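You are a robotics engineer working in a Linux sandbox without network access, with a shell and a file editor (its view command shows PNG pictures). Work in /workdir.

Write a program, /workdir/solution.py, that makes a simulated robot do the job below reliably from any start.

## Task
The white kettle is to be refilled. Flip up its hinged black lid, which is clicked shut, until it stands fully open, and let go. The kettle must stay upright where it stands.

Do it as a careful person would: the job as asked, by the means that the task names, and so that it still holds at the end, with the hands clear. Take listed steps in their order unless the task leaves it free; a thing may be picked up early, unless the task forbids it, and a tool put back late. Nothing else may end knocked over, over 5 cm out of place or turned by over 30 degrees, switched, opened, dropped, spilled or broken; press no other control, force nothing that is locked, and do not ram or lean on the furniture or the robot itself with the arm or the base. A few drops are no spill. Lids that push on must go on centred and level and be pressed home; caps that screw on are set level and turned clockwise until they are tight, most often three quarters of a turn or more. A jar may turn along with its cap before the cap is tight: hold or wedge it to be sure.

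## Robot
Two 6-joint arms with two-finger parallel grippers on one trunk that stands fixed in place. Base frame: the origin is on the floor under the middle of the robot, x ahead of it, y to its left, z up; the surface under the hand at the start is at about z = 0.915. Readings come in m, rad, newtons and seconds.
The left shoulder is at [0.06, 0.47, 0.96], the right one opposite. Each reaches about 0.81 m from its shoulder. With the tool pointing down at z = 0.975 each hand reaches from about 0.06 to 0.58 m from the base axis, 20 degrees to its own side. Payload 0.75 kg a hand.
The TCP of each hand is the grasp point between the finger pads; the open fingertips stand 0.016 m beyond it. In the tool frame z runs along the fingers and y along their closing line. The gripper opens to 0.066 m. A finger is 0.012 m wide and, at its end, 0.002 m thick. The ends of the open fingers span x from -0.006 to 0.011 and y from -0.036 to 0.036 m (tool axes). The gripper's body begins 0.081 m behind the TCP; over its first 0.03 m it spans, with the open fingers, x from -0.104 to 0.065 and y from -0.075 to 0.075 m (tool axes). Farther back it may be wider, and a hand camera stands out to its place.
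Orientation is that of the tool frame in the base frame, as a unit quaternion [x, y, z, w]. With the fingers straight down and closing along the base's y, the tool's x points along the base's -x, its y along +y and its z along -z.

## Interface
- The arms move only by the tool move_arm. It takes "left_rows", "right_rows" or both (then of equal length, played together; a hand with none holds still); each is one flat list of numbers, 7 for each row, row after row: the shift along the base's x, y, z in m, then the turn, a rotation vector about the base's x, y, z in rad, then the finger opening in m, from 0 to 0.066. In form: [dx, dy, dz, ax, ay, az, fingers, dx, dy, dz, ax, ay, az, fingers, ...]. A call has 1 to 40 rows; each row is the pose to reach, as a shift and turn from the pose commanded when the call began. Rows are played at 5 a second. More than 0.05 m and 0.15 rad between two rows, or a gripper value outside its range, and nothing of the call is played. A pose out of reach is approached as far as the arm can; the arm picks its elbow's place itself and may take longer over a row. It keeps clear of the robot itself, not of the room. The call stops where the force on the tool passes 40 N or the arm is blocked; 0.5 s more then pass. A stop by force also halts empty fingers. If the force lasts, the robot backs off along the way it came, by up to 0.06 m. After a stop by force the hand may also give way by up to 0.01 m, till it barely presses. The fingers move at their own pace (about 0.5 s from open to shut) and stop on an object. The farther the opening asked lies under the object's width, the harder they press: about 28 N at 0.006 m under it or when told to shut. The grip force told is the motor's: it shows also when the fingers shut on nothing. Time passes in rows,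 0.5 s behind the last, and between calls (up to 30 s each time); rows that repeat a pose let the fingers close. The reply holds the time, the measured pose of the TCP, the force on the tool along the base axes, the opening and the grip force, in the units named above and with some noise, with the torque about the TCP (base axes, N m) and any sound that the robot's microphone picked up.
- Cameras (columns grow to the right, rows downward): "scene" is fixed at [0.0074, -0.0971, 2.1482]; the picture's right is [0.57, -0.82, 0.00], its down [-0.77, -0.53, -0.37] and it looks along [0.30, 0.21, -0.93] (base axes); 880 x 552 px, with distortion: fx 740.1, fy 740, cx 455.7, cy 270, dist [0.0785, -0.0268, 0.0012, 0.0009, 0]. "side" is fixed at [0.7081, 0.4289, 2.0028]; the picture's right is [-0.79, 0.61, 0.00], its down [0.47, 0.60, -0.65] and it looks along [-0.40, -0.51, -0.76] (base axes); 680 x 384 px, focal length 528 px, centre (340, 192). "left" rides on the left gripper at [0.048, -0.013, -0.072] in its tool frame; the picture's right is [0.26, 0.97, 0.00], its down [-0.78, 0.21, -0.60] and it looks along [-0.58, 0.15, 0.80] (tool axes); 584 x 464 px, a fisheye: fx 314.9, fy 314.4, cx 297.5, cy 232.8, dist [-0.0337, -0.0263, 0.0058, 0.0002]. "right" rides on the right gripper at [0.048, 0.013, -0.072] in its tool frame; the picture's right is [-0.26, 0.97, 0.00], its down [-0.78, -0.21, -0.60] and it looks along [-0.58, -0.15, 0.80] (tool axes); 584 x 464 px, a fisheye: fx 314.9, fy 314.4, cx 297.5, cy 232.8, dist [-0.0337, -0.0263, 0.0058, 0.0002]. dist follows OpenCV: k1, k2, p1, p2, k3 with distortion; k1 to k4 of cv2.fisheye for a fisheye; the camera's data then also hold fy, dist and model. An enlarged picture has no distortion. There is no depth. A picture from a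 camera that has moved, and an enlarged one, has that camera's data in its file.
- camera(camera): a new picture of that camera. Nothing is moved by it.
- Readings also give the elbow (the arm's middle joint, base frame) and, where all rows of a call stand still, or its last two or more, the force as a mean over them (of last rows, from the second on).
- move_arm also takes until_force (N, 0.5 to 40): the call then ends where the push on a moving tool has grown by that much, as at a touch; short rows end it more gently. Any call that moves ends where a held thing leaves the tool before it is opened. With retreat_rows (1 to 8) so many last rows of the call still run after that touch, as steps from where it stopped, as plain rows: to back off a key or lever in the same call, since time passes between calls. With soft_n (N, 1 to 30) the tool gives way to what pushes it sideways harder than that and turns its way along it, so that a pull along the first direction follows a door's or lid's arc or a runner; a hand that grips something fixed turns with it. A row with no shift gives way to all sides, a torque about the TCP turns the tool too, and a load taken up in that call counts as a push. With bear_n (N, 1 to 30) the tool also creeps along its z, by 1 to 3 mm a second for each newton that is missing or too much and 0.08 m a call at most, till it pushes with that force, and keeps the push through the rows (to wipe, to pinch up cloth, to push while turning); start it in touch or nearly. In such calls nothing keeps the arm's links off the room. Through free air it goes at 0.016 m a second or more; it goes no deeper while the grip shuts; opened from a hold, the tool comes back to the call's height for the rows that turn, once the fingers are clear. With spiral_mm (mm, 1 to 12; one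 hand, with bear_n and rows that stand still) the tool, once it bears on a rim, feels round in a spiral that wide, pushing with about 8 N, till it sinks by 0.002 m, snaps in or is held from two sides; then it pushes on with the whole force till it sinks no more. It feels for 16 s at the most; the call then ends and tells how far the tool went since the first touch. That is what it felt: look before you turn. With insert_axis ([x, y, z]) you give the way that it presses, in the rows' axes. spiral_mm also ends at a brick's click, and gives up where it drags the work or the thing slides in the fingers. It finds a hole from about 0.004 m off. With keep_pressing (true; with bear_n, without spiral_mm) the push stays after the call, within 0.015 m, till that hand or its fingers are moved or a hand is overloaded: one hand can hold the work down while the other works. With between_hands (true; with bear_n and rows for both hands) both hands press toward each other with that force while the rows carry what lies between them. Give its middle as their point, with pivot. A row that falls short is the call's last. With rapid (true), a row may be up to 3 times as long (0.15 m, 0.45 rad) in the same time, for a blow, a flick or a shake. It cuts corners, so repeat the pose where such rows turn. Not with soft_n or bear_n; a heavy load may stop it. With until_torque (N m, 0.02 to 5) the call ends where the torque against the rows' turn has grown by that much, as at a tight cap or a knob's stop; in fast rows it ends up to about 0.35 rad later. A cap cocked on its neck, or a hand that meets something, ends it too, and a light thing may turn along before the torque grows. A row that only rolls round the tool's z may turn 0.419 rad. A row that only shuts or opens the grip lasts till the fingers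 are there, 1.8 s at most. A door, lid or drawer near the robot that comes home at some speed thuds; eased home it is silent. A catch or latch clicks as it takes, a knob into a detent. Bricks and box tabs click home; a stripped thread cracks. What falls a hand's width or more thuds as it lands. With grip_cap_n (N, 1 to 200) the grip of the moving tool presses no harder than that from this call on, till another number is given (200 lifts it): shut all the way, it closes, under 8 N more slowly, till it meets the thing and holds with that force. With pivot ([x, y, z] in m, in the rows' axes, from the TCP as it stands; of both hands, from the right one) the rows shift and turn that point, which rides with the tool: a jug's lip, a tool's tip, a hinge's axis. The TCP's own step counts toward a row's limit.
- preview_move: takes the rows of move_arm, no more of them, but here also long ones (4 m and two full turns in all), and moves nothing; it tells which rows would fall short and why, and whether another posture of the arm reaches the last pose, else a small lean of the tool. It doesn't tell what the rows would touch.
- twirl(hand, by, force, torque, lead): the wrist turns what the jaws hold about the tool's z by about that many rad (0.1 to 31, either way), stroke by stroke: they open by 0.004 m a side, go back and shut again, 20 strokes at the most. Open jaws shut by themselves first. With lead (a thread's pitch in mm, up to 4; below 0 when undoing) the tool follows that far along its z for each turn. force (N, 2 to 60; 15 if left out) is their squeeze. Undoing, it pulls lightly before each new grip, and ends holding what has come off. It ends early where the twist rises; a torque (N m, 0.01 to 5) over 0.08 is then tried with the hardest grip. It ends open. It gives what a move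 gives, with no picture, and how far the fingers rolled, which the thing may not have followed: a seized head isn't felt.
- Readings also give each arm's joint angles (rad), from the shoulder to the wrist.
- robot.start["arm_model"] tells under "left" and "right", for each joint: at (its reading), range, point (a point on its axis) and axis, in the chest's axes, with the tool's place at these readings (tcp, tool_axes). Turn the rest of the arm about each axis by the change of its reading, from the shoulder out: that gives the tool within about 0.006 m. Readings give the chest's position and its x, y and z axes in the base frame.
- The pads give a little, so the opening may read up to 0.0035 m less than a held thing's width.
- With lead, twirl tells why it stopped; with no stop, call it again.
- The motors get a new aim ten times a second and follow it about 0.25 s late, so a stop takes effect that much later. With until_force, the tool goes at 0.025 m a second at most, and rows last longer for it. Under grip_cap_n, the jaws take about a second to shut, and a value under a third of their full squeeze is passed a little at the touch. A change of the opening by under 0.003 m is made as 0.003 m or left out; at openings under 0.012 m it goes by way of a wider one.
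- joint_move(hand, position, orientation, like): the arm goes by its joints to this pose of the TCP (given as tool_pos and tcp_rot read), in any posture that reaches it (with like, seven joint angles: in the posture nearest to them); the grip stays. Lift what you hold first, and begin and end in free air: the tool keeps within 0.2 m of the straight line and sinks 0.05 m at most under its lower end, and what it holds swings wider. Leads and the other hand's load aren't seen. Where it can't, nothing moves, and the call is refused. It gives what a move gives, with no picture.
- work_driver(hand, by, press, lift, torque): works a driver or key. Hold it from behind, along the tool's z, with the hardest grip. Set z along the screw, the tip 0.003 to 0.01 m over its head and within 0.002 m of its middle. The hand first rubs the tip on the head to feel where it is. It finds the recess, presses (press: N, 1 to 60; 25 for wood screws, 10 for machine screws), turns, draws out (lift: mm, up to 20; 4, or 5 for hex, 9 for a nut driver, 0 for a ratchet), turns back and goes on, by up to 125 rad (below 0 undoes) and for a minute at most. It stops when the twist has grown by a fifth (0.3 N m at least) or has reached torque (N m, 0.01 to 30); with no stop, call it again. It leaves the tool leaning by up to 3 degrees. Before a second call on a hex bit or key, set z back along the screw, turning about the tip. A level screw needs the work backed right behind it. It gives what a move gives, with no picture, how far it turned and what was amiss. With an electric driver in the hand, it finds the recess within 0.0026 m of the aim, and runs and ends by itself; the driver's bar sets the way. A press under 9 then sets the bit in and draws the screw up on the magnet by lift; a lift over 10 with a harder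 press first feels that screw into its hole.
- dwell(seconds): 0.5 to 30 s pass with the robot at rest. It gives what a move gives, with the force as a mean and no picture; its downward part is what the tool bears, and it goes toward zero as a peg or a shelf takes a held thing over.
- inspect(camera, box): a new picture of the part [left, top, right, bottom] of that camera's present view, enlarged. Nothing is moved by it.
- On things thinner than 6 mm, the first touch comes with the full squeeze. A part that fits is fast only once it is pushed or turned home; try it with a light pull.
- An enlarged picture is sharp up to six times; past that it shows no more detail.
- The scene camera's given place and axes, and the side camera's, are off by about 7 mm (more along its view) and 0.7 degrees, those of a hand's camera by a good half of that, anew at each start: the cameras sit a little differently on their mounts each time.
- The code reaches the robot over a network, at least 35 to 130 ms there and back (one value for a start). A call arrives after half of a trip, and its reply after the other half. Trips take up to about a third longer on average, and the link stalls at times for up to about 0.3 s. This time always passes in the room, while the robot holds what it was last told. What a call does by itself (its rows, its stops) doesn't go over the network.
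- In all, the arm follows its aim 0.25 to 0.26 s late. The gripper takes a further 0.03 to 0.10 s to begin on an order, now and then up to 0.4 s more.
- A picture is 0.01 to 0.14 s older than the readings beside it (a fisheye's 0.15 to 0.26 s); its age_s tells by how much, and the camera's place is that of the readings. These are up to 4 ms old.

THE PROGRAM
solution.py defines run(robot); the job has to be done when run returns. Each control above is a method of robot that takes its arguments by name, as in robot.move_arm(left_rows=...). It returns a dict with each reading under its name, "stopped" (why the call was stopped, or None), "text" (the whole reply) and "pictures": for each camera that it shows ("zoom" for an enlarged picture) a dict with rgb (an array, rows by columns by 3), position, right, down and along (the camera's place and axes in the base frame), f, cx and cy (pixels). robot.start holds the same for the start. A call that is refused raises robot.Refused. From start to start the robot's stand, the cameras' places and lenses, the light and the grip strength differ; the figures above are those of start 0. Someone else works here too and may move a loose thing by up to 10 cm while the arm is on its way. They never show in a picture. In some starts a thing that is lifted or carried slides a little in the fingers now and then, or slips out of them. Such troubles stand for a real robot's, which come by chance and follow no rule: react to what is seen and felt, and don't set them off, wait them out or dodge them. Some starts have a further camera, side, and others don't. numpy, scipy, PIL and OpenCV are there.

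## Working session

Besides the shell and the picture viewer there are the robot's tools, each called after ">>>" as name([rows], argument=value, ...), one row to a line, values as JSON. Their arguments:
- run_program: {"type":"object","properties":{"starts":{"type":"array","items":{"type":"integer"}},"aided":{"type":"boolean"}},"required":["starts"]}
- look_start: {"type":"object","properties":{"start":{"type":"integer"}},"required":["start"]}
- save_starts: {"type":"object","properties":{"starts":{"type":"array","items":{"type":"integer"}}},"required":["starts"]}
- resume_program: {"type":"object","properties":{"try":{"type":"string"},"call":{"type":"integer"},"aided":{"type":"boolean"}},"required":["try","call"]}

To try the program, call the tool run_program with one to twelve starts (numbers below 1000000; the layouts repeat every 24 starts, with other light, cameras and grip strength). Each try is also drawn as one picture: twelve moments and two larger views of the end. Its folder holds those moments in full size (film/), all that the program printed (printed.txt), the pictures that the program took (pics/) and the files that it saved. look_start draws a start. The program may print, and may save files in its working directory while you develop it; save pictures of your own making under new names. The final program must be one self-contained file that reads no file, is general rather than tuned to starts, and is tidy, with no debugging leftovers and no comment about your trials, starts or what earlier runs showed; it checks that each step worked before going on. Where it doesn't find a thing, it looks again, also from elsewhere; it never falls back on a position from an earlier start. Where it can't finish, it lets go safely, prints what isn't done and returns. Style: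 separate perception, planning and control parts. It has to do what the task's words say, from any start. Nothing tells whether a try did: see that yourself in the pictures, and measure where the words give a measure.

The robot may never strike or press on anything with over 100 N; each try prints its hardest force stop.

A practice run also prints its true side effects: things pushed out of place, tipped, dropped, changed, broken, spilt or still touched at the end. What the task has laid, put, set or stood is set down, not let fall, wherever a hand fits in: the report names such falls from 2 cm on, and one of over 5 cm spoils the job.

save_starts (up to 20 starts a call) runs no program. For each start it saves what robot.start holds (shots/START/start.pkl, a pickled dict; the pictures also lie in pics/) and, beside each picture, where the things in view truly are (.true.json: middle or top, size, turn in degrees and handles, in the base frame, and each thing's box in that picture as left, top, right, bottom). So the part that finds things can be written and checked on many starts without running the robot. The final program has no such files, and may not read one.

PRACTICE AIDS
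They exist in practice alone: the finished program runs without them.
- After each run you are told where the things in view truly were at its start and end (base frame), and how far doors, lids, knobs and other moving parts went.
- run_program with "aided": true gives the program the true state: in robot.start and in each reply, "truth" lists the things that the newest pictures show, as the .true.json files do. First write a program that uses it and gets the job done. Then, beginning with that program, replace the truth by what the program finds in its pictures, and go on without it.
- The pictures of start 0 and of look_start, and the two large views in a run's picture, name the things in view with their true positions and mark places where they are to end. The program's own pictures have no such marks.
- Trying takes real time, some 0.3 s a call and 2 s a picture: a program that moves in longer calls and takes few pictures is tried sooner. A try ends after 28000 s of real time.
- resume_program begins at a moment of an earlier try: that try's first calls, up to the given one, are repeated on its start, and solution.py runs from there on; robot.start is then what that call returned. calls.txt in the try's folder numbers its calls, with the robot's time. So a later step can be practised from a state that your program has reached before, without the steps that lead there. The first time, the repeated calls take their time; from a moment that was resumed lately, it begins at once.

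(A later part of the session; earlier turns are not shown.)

View /workdir/dev/v.png

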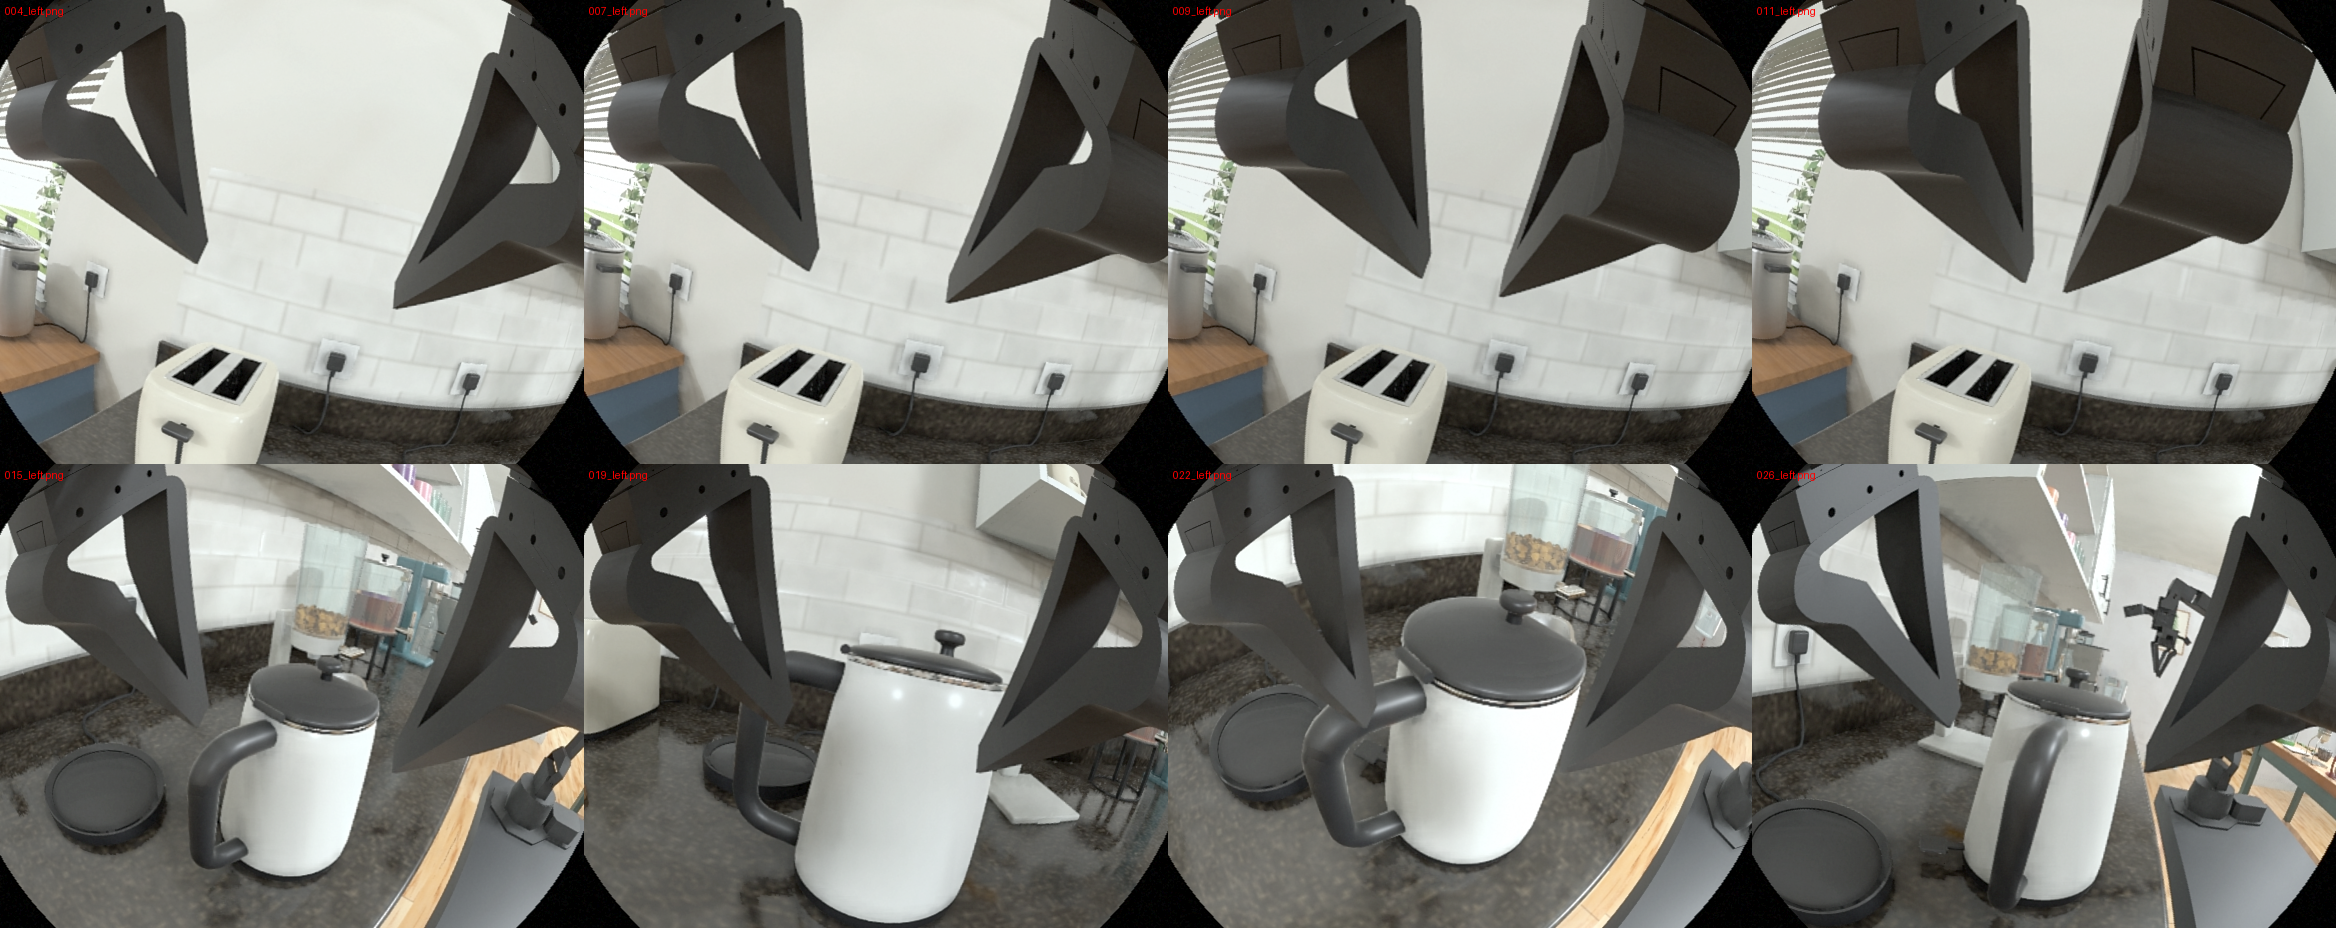

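```bash
cd /workdir; ls; ls dev runs; cat dev/common.py
```

```text
dev
pics
runs
shots
solution.py
start0
dev:
an1.py
common.py
sheet.py
sheet_crop.png
sheet_scene.png
sheet_side.png
v.png
x1.py
x2.py
x3.py
x4.py
x5.py
x6.py
x7.py

runs:
003_start2
004_start2
005_start2
005_start3
006_start2
006_start3
006_start4
007_start2
008_start2
009_start2
010_start2
011_start2
012_start2
013_start2
014_start2
import numpy as np, pickle, cv2
from scipy.spatial.transform import Rotation as Rot

LOG=[]
def unit(v):
    v=np.asarray(v,float); return v/np.linalg.norm(v)

def frame(z, xhint):
    z=unit(z); x=np.asarray(xhint,float); x=unit(x-z*(x@z)); return np.column_stack([x,np.cross(z,x),z])

def aim(az, pitch, roll=0.0):
    """tool z at azimuth az, pitched down by pitch; camera on top"""
    az,pitch,roll=np.radians([az,pitch,roll])
    z=np.array([np.cos(az)*np.cos(pitch),np.sin(az)*np.cos(pitch),-np.sin(pitch)])
    y=np.array([-np.sin(az),np.cos(az),0])
    R=np.column_stack([np.cross(y,z),y,z])
    return R@Rot.from_rotvec([0,0,roll]).as_matrix()

class Kin:
    def __init__(s,start,hand):
        m=start['arm_model'][hand]
        s.at=np.array(m['at']); s.rng=np.array(m['range']); s.pt=np.array(m['point'])+start['chest position']; s.ax=np.array(m['axis'])
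        s.tcp=np.array(m['tcp'])+start['chest position']; s.R=Rot.from_matrix(np.array(m['tool_axes']).T).as_matrix()
        s.idx=[0,1,3,4,5,6]
    def fk(s,q,jac=False):
        R=np.eye(3);t=np.zeros(3);J=[]
        for i in s.idx:
            a=unit(s.ax[i]);Ri=Rot.from_rotvec(a*(q[i]-s.at[i])).as_matrix()
            J.append((R@a,R@s.pt[i]+t))
            t=R@(s.pt[i]-Ri@s.pt[i])+t;R=R@Ri
        p=R@s.tcp+t
        if jac: return p,R@s.R,np.array([np.r_[np.cross(a,p-o),a] for a,o in J]).T
        return p,R@s.R
    def ik(s,p,R,q0):
        q=np.array(q0,float)
        for _ in range(100):
            pp,RR,J=s.fk(q,True)
            e=np.r_[p-pp,0.2*Rot.from_matrix(R@RR.T).as_rotvec()];J[3:]*=0.2
            if np.linalg.norm(e)<1e-5:break
            d=np.linalg.solve(J.T@J+1e-4*np.eye(6),J.T@e);d*=min(1,0.3/np.abs(d).max())
            q[s.idx]+=d;q=np.clip(q,s.rng[:,0],s.rng[:,1])
        return q,np.linalg.norm(e)

def project(pic,P):
    P=np.atleast_2d(P)-pic['position']
    c=np.stack([P@pic['right'],P@pic['down'],P@pic['along']],1)
    m=pic.get('model');d=pic.get('dist')
    if m=='fisheye':
        r=np.hypot(c[:,0],c[:,1])+1e-12;th=np.arctan2(r,c[:,2]);t2=th*th
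        td=th*(1+t2*(d[0]+t2*(d[1]+t2*(d[2]+t2*d[3]))));x,y=c[:,0]/r*td,c[:,1]/r*td
    else:
        x,y=c[:,0]/c[:,2],c[:,1]/c[:,2]
        if d is not None:
            r2=x*x+y*y;k=1+r2*(d[0]+r2*(d[1]+r2*d[4]))
            x,y=x*k+2*d[2]*x*y+d[3]*(r2+2*x*x),y*k+d[2]*(r2+2*y*y)+2*d[3]*x*y
    return np.stack([pic['f']*x+pic['cx'],pic.get('fy',pic['f'])*y+pic['cy']],1)

class Hand:
    def __init__(s,robot,name):
        s.robot=robot;s.n=name;r=robot.start
        s.p=np.array(r[name+'_tool_pos']);s.R=Rot.from_quat(r[name+'_tcp_rot']).as_matrix();s.g=0.066;s.last=r
    def meas(s,r=None):
        r=r or s.last
        return np.array(r[s.n+'_tool_pos']),Rot.from_quat(r[s.n+'_tcp_rot']).as_matrix()
    def go(s,p=None,R=None,g=None,step=0.03,turn=0.12,hold=0,**kw):
        p=s.p if p is None else np.array(p,float);R=s.R if R is None else R;g=s.g if g is None else g
        d=p-s.p;w=Rot.from_matrix(R@s.R.T).as_rotvec()
        n=max(1,int(np.ceil(max(np.linalg.norm(d)/step,np.linalg.norm(w)/turn))))
        rows=[]
        for k in list(range(1,n+1))+[n]*hold: rows+=list(d*k/n)+list(w*k/n)+[g]
        s.last=s.robot.move_arm(**{s.n+'_rows':[float(x) for x in rows]},**kw)
        s.p,s.R,s.g=p,R,g
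        LOG.append(dict(hand=s.n,p=p,R=R,g=g,r=s.last))
        return s.last

def tr(r,name):
    for t in r.get('truth',[]) or []:
        if t['name']==name: return t
def show(tag,H,r=None):
    r=r or H.last;p,R=H.meas(r);l=tr(r,'kettle lid');k=tr(r,'kettle')
    snd=[x for x in r['text'].split('\n') if 'sound' in x or 'heard' in x or 'click' in x]
    print(tag,'t',r['t'],'err',np.round((p-H.p)*1e3,1),np.round(np.degrees(Rot.from_matrix(R@H.R.T).as_rotvec()),1),'F',r[H.n+'_force'],'w',r[H.n+'_grip_width'],r[H.n+'_grasp_force'],
      'lid',l and (l['now'],l['pivot']),'kettle',k and (k['centre'],k['yaw'],k['tilt']),r['stopped'],snd)
def settle(H,p,R,n=2):
    for _ in range(n):
        m,MR=H.meas();H.go(H.p+(p-m),R@MR.T@H.R,hold=1)

LO=np.array([-4,-27,0,-17,-5,0,-5])*1e-3
HI=np.array([4,4,0,-2,5,7,5])*1e-3
class Arm(Hand):
    def __init__(s,robot,name):
        super().__init__(robot,name);s.K=Kin(robot.start,name);s.target=(s.p,s.R)
    def q(s): return np.array(s.last[s.n+'_joint angles'])
    def follow(s,poses,g=None,hold=1,**kw):
        g=s.g if g is None else g
        q=s.q();fp,fR=s.K.fk(q);mp,mR=s.meas();dp=fp-mp
        off=s.K.ik(s.p+dp,s.R,q)[0]-q;off=np.clip(off,LO,HI)
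        rows=[];cmds=[]
        for p,R in poses:
            qn,e=s.K.ik(p+dp,R,q)
            if e>0.002: print('unreachable',p,e)
            d=qn-q;off=np.clip(off+d*8,LO,HI);q=qn
            cp,cR=s.K.fk(q+off);cmds.append((cp-dp,cR))
        cmds+=[cmds[-1]]*hold
        for cp,cR in cmds: rows+=list(cp-s.p)+list(Rot.from_matrix(cR@s.R.T).as_rotvec())+[g]
        s.last=s.robot.move_arm(**{s.n+'_rows':[float(x) for x in rows]},**kw)
        s.p,s.R,s.g=cmds[-1][0],cmds[-1][1],g;s.target=poses[-1]
        if s.last['stopped']: s.p,s.R=s.meas()
        LOG.append(dict(hand=s.n,p=s.p,R=s.R,g=g,r=s.last,target=poses[-1]))
        return s.last
    def to(s,p,R=None,g=None,step=0.02,turn=0.08,**kw):
        p0,R0=s.meas();R=s.target[1] if R is None else R;p=np.array(p,float)
        w=Rot.from_matrix(R@R0.T).as_rotvec();n=max(1,int(np.ceil(max(np.linalg.norm(p-p0)/step,np.linalg.norm(w)/turn))))
        return s.follow([(p0+(p-p0)*k/n,Rot.from_rotvec(w*k/n).as_matrix()@R0) for k in range(1,n+1)],g,**kw)
def show(tag,H,r=None):
    r=r or H.last;p,R=H.meas(r);l=tr(r,'kettle lid');k=tr(r,'kettle');tp,tR=getattr(H,'target',(H.p,H.R))
    snd=[x for x in r['text'].split('\n') if 'sound' in x or 'heard' in x or 'click' in x]
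    print(tag,'t',r['t'],'cerr',np.round((p-H.p)*1e3,1),'err',np.round((p-tp)*1e3,1),np.round(np.degrees(Rot.from_matrix(R@tR.T).as_rotvec()),1),'F',r[H.n+'_force'],'w',r[H.n+'_grip_width'],r[H.n+'_grasp_force'],
      'lid',l and (l['now'],l['pivot']),'k',k and (k['centre'],k['yaw'],k['tilt']),(r['stopped'] or '')[:70],snd)
def rx(a): return Rot.from_rotvec([-np.radians(a),0,0]).as_matrix()
def dump(robot,log):
    st={k:v for k,v in robot.start.items() if k!='pictures'}
    pickle.dump((st,LOG),open('log.pkl','wb'));pickle.dump(log,open('pics.pkl','wb'))
```

```bash
cd /workdir; cat dev/x5.py; echo ------; cat dev/x7.py; cat dev/sheet.py
```

```text
def run(robot):
    H=Arm(robot,'left');lid=tr(robot.start,'kettle lid')
    k=np.array(lid['handles'][0]);pv=np.array(lid['pivot']);log=[]
    H.to([0.3,0.35,1.25],aim(0,80))
    az=-62;R0=aim(az,34)
    H.to(k+[-0.05,0.07,0.07],R0);show('pre',H)
    log.append(robot.camera(camera='left'))
    H.to(k-R0[:,2]*0.03+[0,0,0.01],R0,step=0.015);show('near',H)
    log.append(robot.camera(camera='left'))
    g0=k-R0[:,2]*0.003+[0,0,0.002]
    H.to(g0,step=0.008);show('at',H)
    H.to(g0,step=0.008);show('at',H)
    log.append(robot.camera(camera='left'))
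    H.go(g=0.0,hold=5,grip_cap_n=20);show('grip',H)
    log.append(robot.camera(camera='left'))
    g0=H.meas()[0];pv=pv+(g0-k)
    p0=H.p
    for z in range(10,65,4):
        r=H.go(p0+[0,0,z*1e-3],step=0.003);show('z%d'%z,H)
        l=tr(r,'kettle lid')
        if l and l['now']>3: print(r['text']);break
    else:
        H.to(g0,step=0.004);H.go(g=0.05,hold=3);dump(robot,log);return
    for a in range(int(l['now'])+5,84,4):
        H.to(pv+rx(a)@(g0-pv),rx(a)@aim(az,34+a*0.6),step=0.003);show('a%d'%a,H)
        if a%12<4: log.append(robot.camera(camera='left'))
    H.go(g=0.04,hold=3);show('open',H)
    H.last=robot.dwell(seconds=2);show('dwell',H)
    log.append(robot.camera(camera='left'))
    dump(robot,log)
------
def look_pose(H,target,dist,az,elev,below=8):
    R=aim(az,elev-below+36)
    d=np.array([np.cos(np.radians(az))*np.cos(np.radians(elev)),np.sin(np.radians(az))*np.cos(np.radians(elev)),-np.sin(np.radians(elev))])
    cam=np.array(target)-d*dist
    return cam-R@np.array([0.048,0,-0.072]),R
def run(robot):
    lid=tr(robot.start,'kettle lid');k=np.array(lid['handles'][0]);c=k+[0,0.013,-0.08];log=[]
    def shot(n,box=None):
        log.append(robot.camera(camera=n))
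        if box: log.append(robot.inspect(camera=n,box=box))
    u=project(robot.start['pictures']['scene'],c+[0,0.02,0])[0]
    log.append(robot.inspect(camera='scene',box=[int(u[0]-100),int(u[1]-80),int(u[0]+100),int(u[1]+80)]))
    for n,sg in (('left',1),('right',-1)):
        H=Arm(robot,n)
        H.to([0.33,0.40*sg,1.3],aim(0,30),step=0.035,turn=0.11)
        for g in (0.066,0.045,0.025,0.012):
            H.go(g=g,hold=4);shot(n);log[-1]['g']=H.last[n+'_grip_width']
        H.go(g=0.066,hold=2)
        for dist,az,el in ((0.3,-60,35),(0.24,-15,15),(0.22,-50,50),(0.3,-85,20)):
            p,R=look_pose(H,c,dist,az*sg,el);H.to(p,R,step=0.03,turn=0.1,hold=3);show('v',H);shot(n,[120,30,460,370])
        H.to([0.3,0.35*sg,1.25],aim(0,80),step=0.03,turn=0.1)
    dump(robot,log)
import sys,glob
from PIL import Image,ImageDraw
d=sys.argv[1];pat=sys.argv[2] if len(sys.argv)>2 else '*';n=int(sys.argv[3]) if len(sys.argv)>3 else 3
fs=[f for f in sorted(glob.glob(f'{d}/pics/{pat}.png')) if '/000_' not in f]
W,H=584,464
S=Image.new('RGB',(W*n,H*((len(fs)+n-1)//n)))
for i,f in enumerate(fs):
    im=Image.open(f).convert('RGB')
    if 'left' in f or 'right' in f: im=im.rotate(180)
    im.thumbnail((W,H));im=im.point(lambda v:255*(v/255)**0.7);ImageDraw.Draw(im).text((5,5),f.split('/')[-1],fill=(255,0,0));S.paste(im,((i%n)*W,(i//n)*H))
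S.save('/workdir/dev/v.png')
```

```bash
cd /workdir; ls runs/014_start2/pics; python3 -c "
import pickle
L=pickle.load(open('runs/014_start2/pics.pkl','rb'))
for i,r in enumerate(L):
    for k,p in r['pictures'].items(): print(i,k,p['rgb'].shape,{a:(b if a!='rgb' else '') for a,b in p.items() if a in('f','cx','cy','model','age_s')},r.get('g'))
print(L[-1].keys()); print(L[-1]['truth'])
print(L[1]['pictures']['left'].keys())
"; cat shots/2/pics/000_scene.true.json | head -c 2500
```

```text
000_left.json
000_left.png
000_right.json
000_right.png
000_scene.json
000_scene.png
000_side.json
000_side.png
001_zoom.json
001_zoom.png
004_left.json
004_left.png
007_left.json
007_left.png
009_left.json
009_left.png
011_left.json
011_left.png
015_left.json
015_left.png
016_zoom.json
016_zoom.png
019_left.json
019_left.png
020_zoom.json
020_zoom.png
022_left.json
022_left.png
023_zoom.json
023_zoom.png
026_left.json
026_left.png
027_zoom.json
027_zoom.png
032_right.json
032_right.png
034_right.json
034_right.png
037_right.json
037_right.png
039_right.json
039_right.png
043_right.json
043_right.png
044_zoom.json
044_zoom.png
046_right.json
046_right.png
047_zoom.json
047_zoom.png
050_right.json
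050_right.png
051_zoom.json
051_zoom.png
053_right.json
053_right.png
054_zoom.json
054_zoom.png
0 zoom (548, 880, 3) {'f': 2538.8, 'cx': 466.3, 'cy': 243.5, 'age_s': 0.055} None
1 left (464, 584, 3) {'f': 314.9, 'cx': 297.5, 'cy': 232.8, 'model': 'fisheye', 'age_s': 0.201} 0.066
2 left (464, 584, 3) {'f': 314.9, 'cx': 297.5, 'cy': 232.8, 'model': 'fisheye', 'age_s': 0.212} 0.045
3 left (464, 584, 3) {'f': 314.9, 'cx': 297.5, 'cy': 232.8, 'model': 'fisheye', 'age_s': 0.214} 0.025
4 left (464, 584, 3) {'f': 314.9, 'cx': 297.5, 'cy': 232.8, 'model': 'fisheye', 'age_s': 0.215} 0.012
5 left (464, 584, 3) {'f': 314.9, 'cx': 297.5, 'cy': 232.8, 'model': 'fisheye', 'age_s': 0.21} None
6 zoom (584, 584, 3) {'f': 379.4, 'cx': 309.9, 'cy': 365.1, 'age_s': 0.207} None
7 left (464, 584, 3) {'f': 314.9, 'cx': 297.5, 'cy': 232.8, 'model': 'fisheye', 'age_s': 0.197} None
8 zoom (584, 584, 3) {'f': 379.4, 'cx': 309.9, 'cy': 365.1, 'age_s': 0.203} None
9 left (464, 584, 3) {'f': 314.9, 'cx': 297.5, 'cy': 232.8, 'model': 'fisheye', 'age_s': 0.22} None
10 zoom (584, 584, 3) {'f': 379.4, 'cx': 309.9, 'cy': 365.1, 'age_s': 0.217} None
11 left (464, 584, 3) {'f': 314.9, 'cx': 297.5, 'cy': 232.8, 'model': 'fisheye', 'age_s': 0.194} None
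12 zoom (584, 584, 3) {'f': 379.4, 'cx': 309.9, 'cy': 365.1, 'age_s': 0.191} None
13 right (464, 584, 3) {'f': 314.9, 'cx': 297.5, 'cy': 232.8, 'model': 'fisheye', 'age_s': 0.194} 0.066
14 right (464, 584, 3) {'f': 314.9, 'cx': 297.5, 'cy': 232.8, 'model': 'fisheye', 'age_s': 0.199} 0.045
15 right (464, 584, 3) {'f': 314.9, 'cx': 297.5, 'cy': 232.8, 'model': 'fisheye', 'age_s': 0.18} 0.025
16 right (464, 584, 3) {'f': 314.9, 'cx': 297.5, 'cy': 232.8, 'model': 'fisheye', 'age_s': 0.181} 0.012
17 right (464, 584, 3) {'f': 314.9, 'cx': 297.5, 'cy': 232.8, 'model': 'fisheye', 'age_s': 0.189} None
18 zoom (584, 584, 3) {'f': 379.4, 'cx': 309.9, 'cy': 365.1, 'age_s': 0.186} None
19 right (464, 584, 3) {'f': 314.9, 'cx': 297.5, 'cy': 232.8, 'model': 'fisheye', 'age_s': 0.186} None
20 zoom (584, 584, 3) {'f': 379.4, 'cx': 309.9, 'cy': 365.1, 'age_s': 0.173} None
21 right (464, 584, 3) {'f': 314.9, 'cx': 297.5, 'cy': 232.8, 'model': 'fisheye', 'age_s': 0.183} None
22 zoom (584, 584, 3) {'f': 379.4, 'cx': 309.9, 'cy': 365.1, 'age_s': 0.189} None
23 right (464, 584, 3) {'f': 314.9, 'cx': 297.5, 'cy': 232.8, 'model': 'fisheye', 'age_s': 0.18} None
24 zoom (584, 584, 3) {'f': 379.4, 'cx': 309.9, 'cy': 365.1, 'age_s': 0.186} None
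dict_keys(['stopped', 'text', '1.20 times; it has an f, cx and cy of its own', 'truth', 'pictures'])
[{'name': 'kettle lid', 'centre': [0.439, -0.017, 1.114], 'handles': [[0.44, -0.033, 1.137]], 'moves': 'turns', 'axis': [-1.0, 0.0, 0.0], 'pivot': [0.44, 0.042, 1.114], 'now': -0.0, 'shut_open': [0.0, 82.0]}, {'name': 'cereal dispenser knob', 'centre': [0.551, -0.3, 1.067], 'handles': [[0.548, -0.3, 1.067]], 'moves': 'turns', 'axis': [1.0, 0.0, 0.0], 'pivot': [0.576, -0.3, 1.067], 'now': -0.0, 'shut_open': [0.0, 360.0]}, {'name': 'cereal dispenser', 'centre': [0.64, -0.3, 1.1], 'size': [0.15, 0.19, 0.37], 'yaw': -90.0, 'tilt': 0, 'foot_top_z': [0.915, 1.285]}, {'name': 'kettle', 'centre': [0.44, 0.011, 1.013], 'size': [0.219, 0.156, 0.196], 'yaw': 90.0, 'tilt': 0, 'foot_top_z': [0.915, 1.111], 'handles': [[0.44, 0.105, 1.028]]}, {'name': 'kettle switch', 'centre': [0.537, 0.035, 0.937], 'handles': [[0.541, 0.038, 0.941]], 'moves': 'turns', 'axis': [-0.5, 0.87, 0.0], 'pivot': [0.503, 0.016, 0.937], 'now': -0.0, 'shut_open': [0.0, 14.0]}, {'name': 'slice of bread', 'centre': [0.371, 0.36, 0.922], 'corners': [[0.321, 0.407, 0.925], [0.326, 0.309, 0.922], [0.428, 0.322, 0.926], [0.418, 0.41, 0.925]], 'top_z': 0.928}, {'name': 'slice of bread', 'centre': [0.371, 0.5, 0.922], 'corners': [[0.325, 0.551, 0.925], [0.322, 0.453, 0.922], [0.424, 0.457, 0.926], [0.422, 0.546, 0.925]], 'top_z': 0.928}, {'name': 'toaster browning dial', 'centre': [0.521, 0.47, 0.953], 'handles': [[0.521, 0.47, 0.953]], 'moves': 'turns', 'axis': [1.0, 0.0, 0.0], 'pivot': [0.527, 0.47, 0.953], 'now': 100.0, 'shut_open': [0.0, 250.0]}, {'name': 'toaster cancel button', 'centre': [0.525, 0.53, 0.953], 'handles': [[0.523, 0.53, 0.953]], 'moves': 'slides', 'axis': [1.0, 0.0, 0.0], 'now': -0.0, 'shut_open': [0.0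, 0.002]}, {'name': 'toaster lever', 'centre': [0.631, 0.5, 1.041], 'handles': [[0.512, 0.5, 1.078]], 'moves': 'slides', 'axis': [0.0, 0.0, -1.0], 'now': -0.0, 'shut_open': [0.0, 0.076]}, {'name': 'breakfast drawers top drawer', 'centre': [0.491, -0.401, 0.754], 'handles': [[0.261, -0.401, 0.778]], 'moves': 'slides', 'axis': [-1.0, 0.0, 0.0], 'now': 0.0, 'shut_open': [0.0, 0.42]}]
dict_keys(['position', 'right', 'down', 'along', 'f', 'cx', 'cy', 'fy', 'dist', 'model', 'age_s', 'rgb'])
{"time_s": 0.0, "things": [{"name": "kettle lid", "centre": [0.439, -0.017, 1.114], "handles": [[0.44, -0.033, 1.137]], "moves": "turns", "axis": [-1.0, 0.0, 0.0], "pivot": [0.44, 0.042, 1.114], "now": -0.0, "shut_open": [0.0, 82.0], "box": [413, 226, 489, 297]}, {"name": "slice of bread", "centre": [0.371, 0.5, 0.922], "corners": [[0.325, 0.551, 0.925], [0.322, 0.453, 0.922], [0.424, 0.457, 0.926], [0.422, 0.546, 0.925]], "top_z": 0.928, "box": [115, 356, 188, 432]}, {"name": "slice of bread", "centre": [0.371, 0.36, 0.922], "corners": [[0.321, 0.407, 0.925], [0.326, 0.309, 0.922], [0.428, 0.322, 0.926], [0.418, 0.41, 0.925]], "top_z": 0.928, "box": [205, 342, 276, 418]}, {"name": "toaster browning dial", "centre": [0.521, 0.47, 0.953], "handles": [[0.521, 0.47, 0.953]], "moves": "turns", "axis": [1.0, 0.0, 0.0], "pivot": [0.527, 0.47, 0.953], "now": 100.0, "shut_open": [0.0, 250.0], "box": [157, 295, 172, 306]}, {"name": "dispenser tap", "centre": [0.555, -0.65, 1.114], "handles": [[0.555, -0.65, 1.125]], "moves": "turns", "axis": [0.0, -1.0, 0.0], "pivot": [0.555, -0.65, 1.09], "now": 0.0, "shut_open": [0.0, 50.0], "box": [820, 130, 843, 150]}, {"name": "toaster cancel button", "centre": [0.525, 0.53, 0.953], "handles": [[0.523, 0.53, 0.953]], "moves": "slides", "axis": [1.0, 0.0, 0.0],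 "now": -0.0, "shut_open": [0.0, 0.002], "box": [124, 301, 132, 306]}, {"name": "cereal dispenser knob", "centre": [0.551, -0.3, 1.067], "handles": [[0.548, -0.3, 1.067]], "moves": "turns", "axis": [1.0, 0.0, 0.0], "pivot": [0.576, -0.3, 1.067], "now": -0.0, "shut_open": [0.0, 360.0], "box": [595, 173, 630, 199]}, {"name": "toaster lever", "centre": [0.631, 0.5, 1.041], "handles": [[0.512, 0.5, 1.078]], "moves": "slides", "axis": [0.0, 0.0, -1.0], "now": -0.0, "shut_open": [0.0, 0.076], "box": [104, 166, 139, 287]}, {"name": "toaster", "centre": [0.662, 0.5, 1.01], "size": [0.17, 0.27, 0.19], "yaw": -90.0, "tilt": 0, "foot_top_z": [0.915, 1.105], "box": [58, 122, 202, 309]}, {"name": "cereal dispenser", "centre": [0.64, -0.3, 1.1], "size": [0.15, 0.19, 0.37], "yaw": -90.0, "tilt": 0, "foot_top_z": [0.915, 1.285], "box": [536, 29, 671, 238]}, {"name": "iced tea dispenser", "centre": [0.658, -0.65, 1.079], "size": [0.179, 0.223, 0.331], "yaw": -90.0, "tilt": 0, "foot_top_z": [0.914, 1.245], "box": [713, 6, 889, 184]}, {"name": "dispenser lid", "centre": [0.68, -0.65, 1.258], "size": [0.174, 0.174, 0.037], "yaw": 90.0, "tilt": 0, "foot_top_z": [1.239, 1.276], "box": [782, -1
```

View /workdir/dev/v.png

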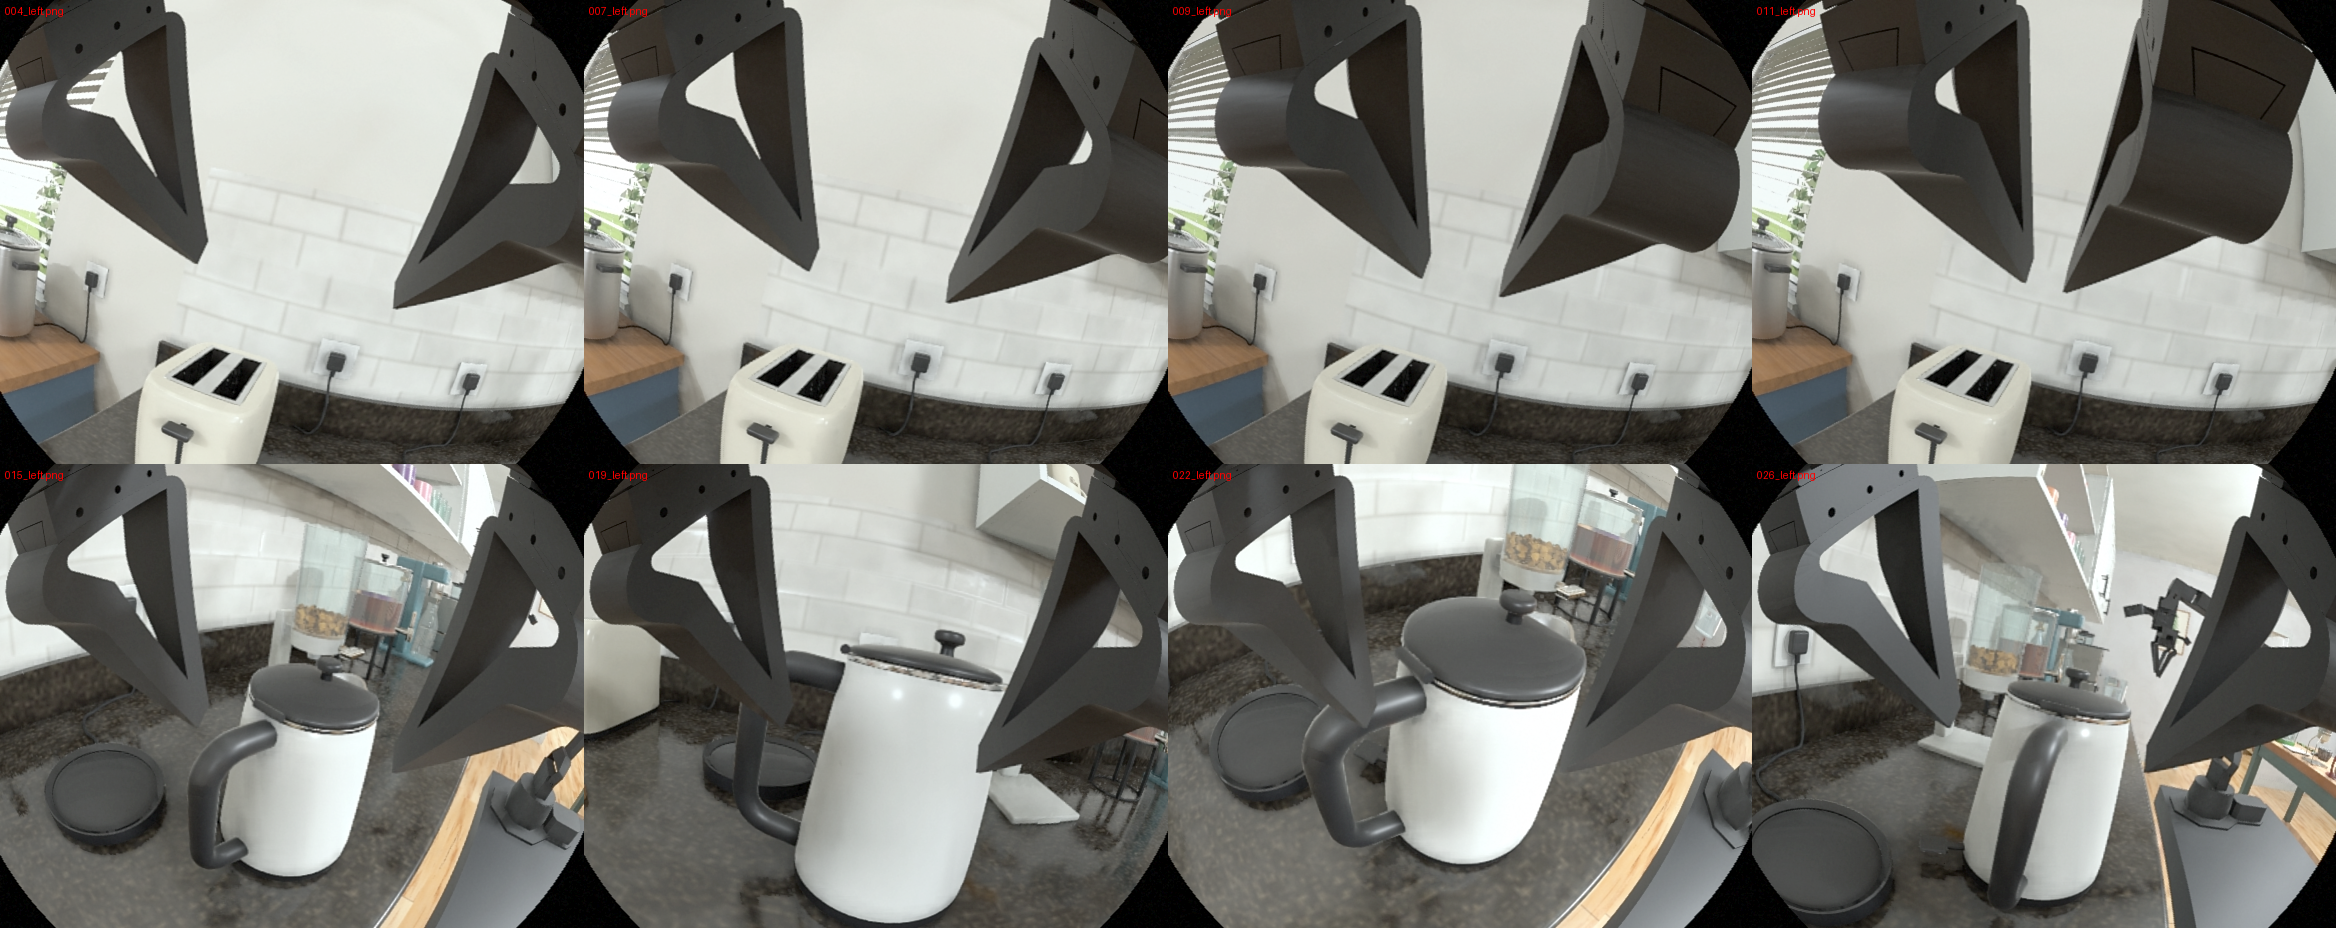

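```bash
cd /workdir; python3 -c "
import pickle,numpy as np
from PIL import Image
L=pickle.load(open('runs/014_start2/pics.pkl','rb'))
S=Image.new('RGB',(584*4,584*2))
for n,i in enumerate([6,8,10,12,18,20,22,24]):
    im=Image.fromarray(L[i]['pictures']['zoom']['rgb']).rotate(180).point(lambda v:255*(v/255)**0.7)
    S.paste(im,((n%4)*584,(n//4)*584))
S.save('dev/v.png')
"
```

```text
(no output)
```

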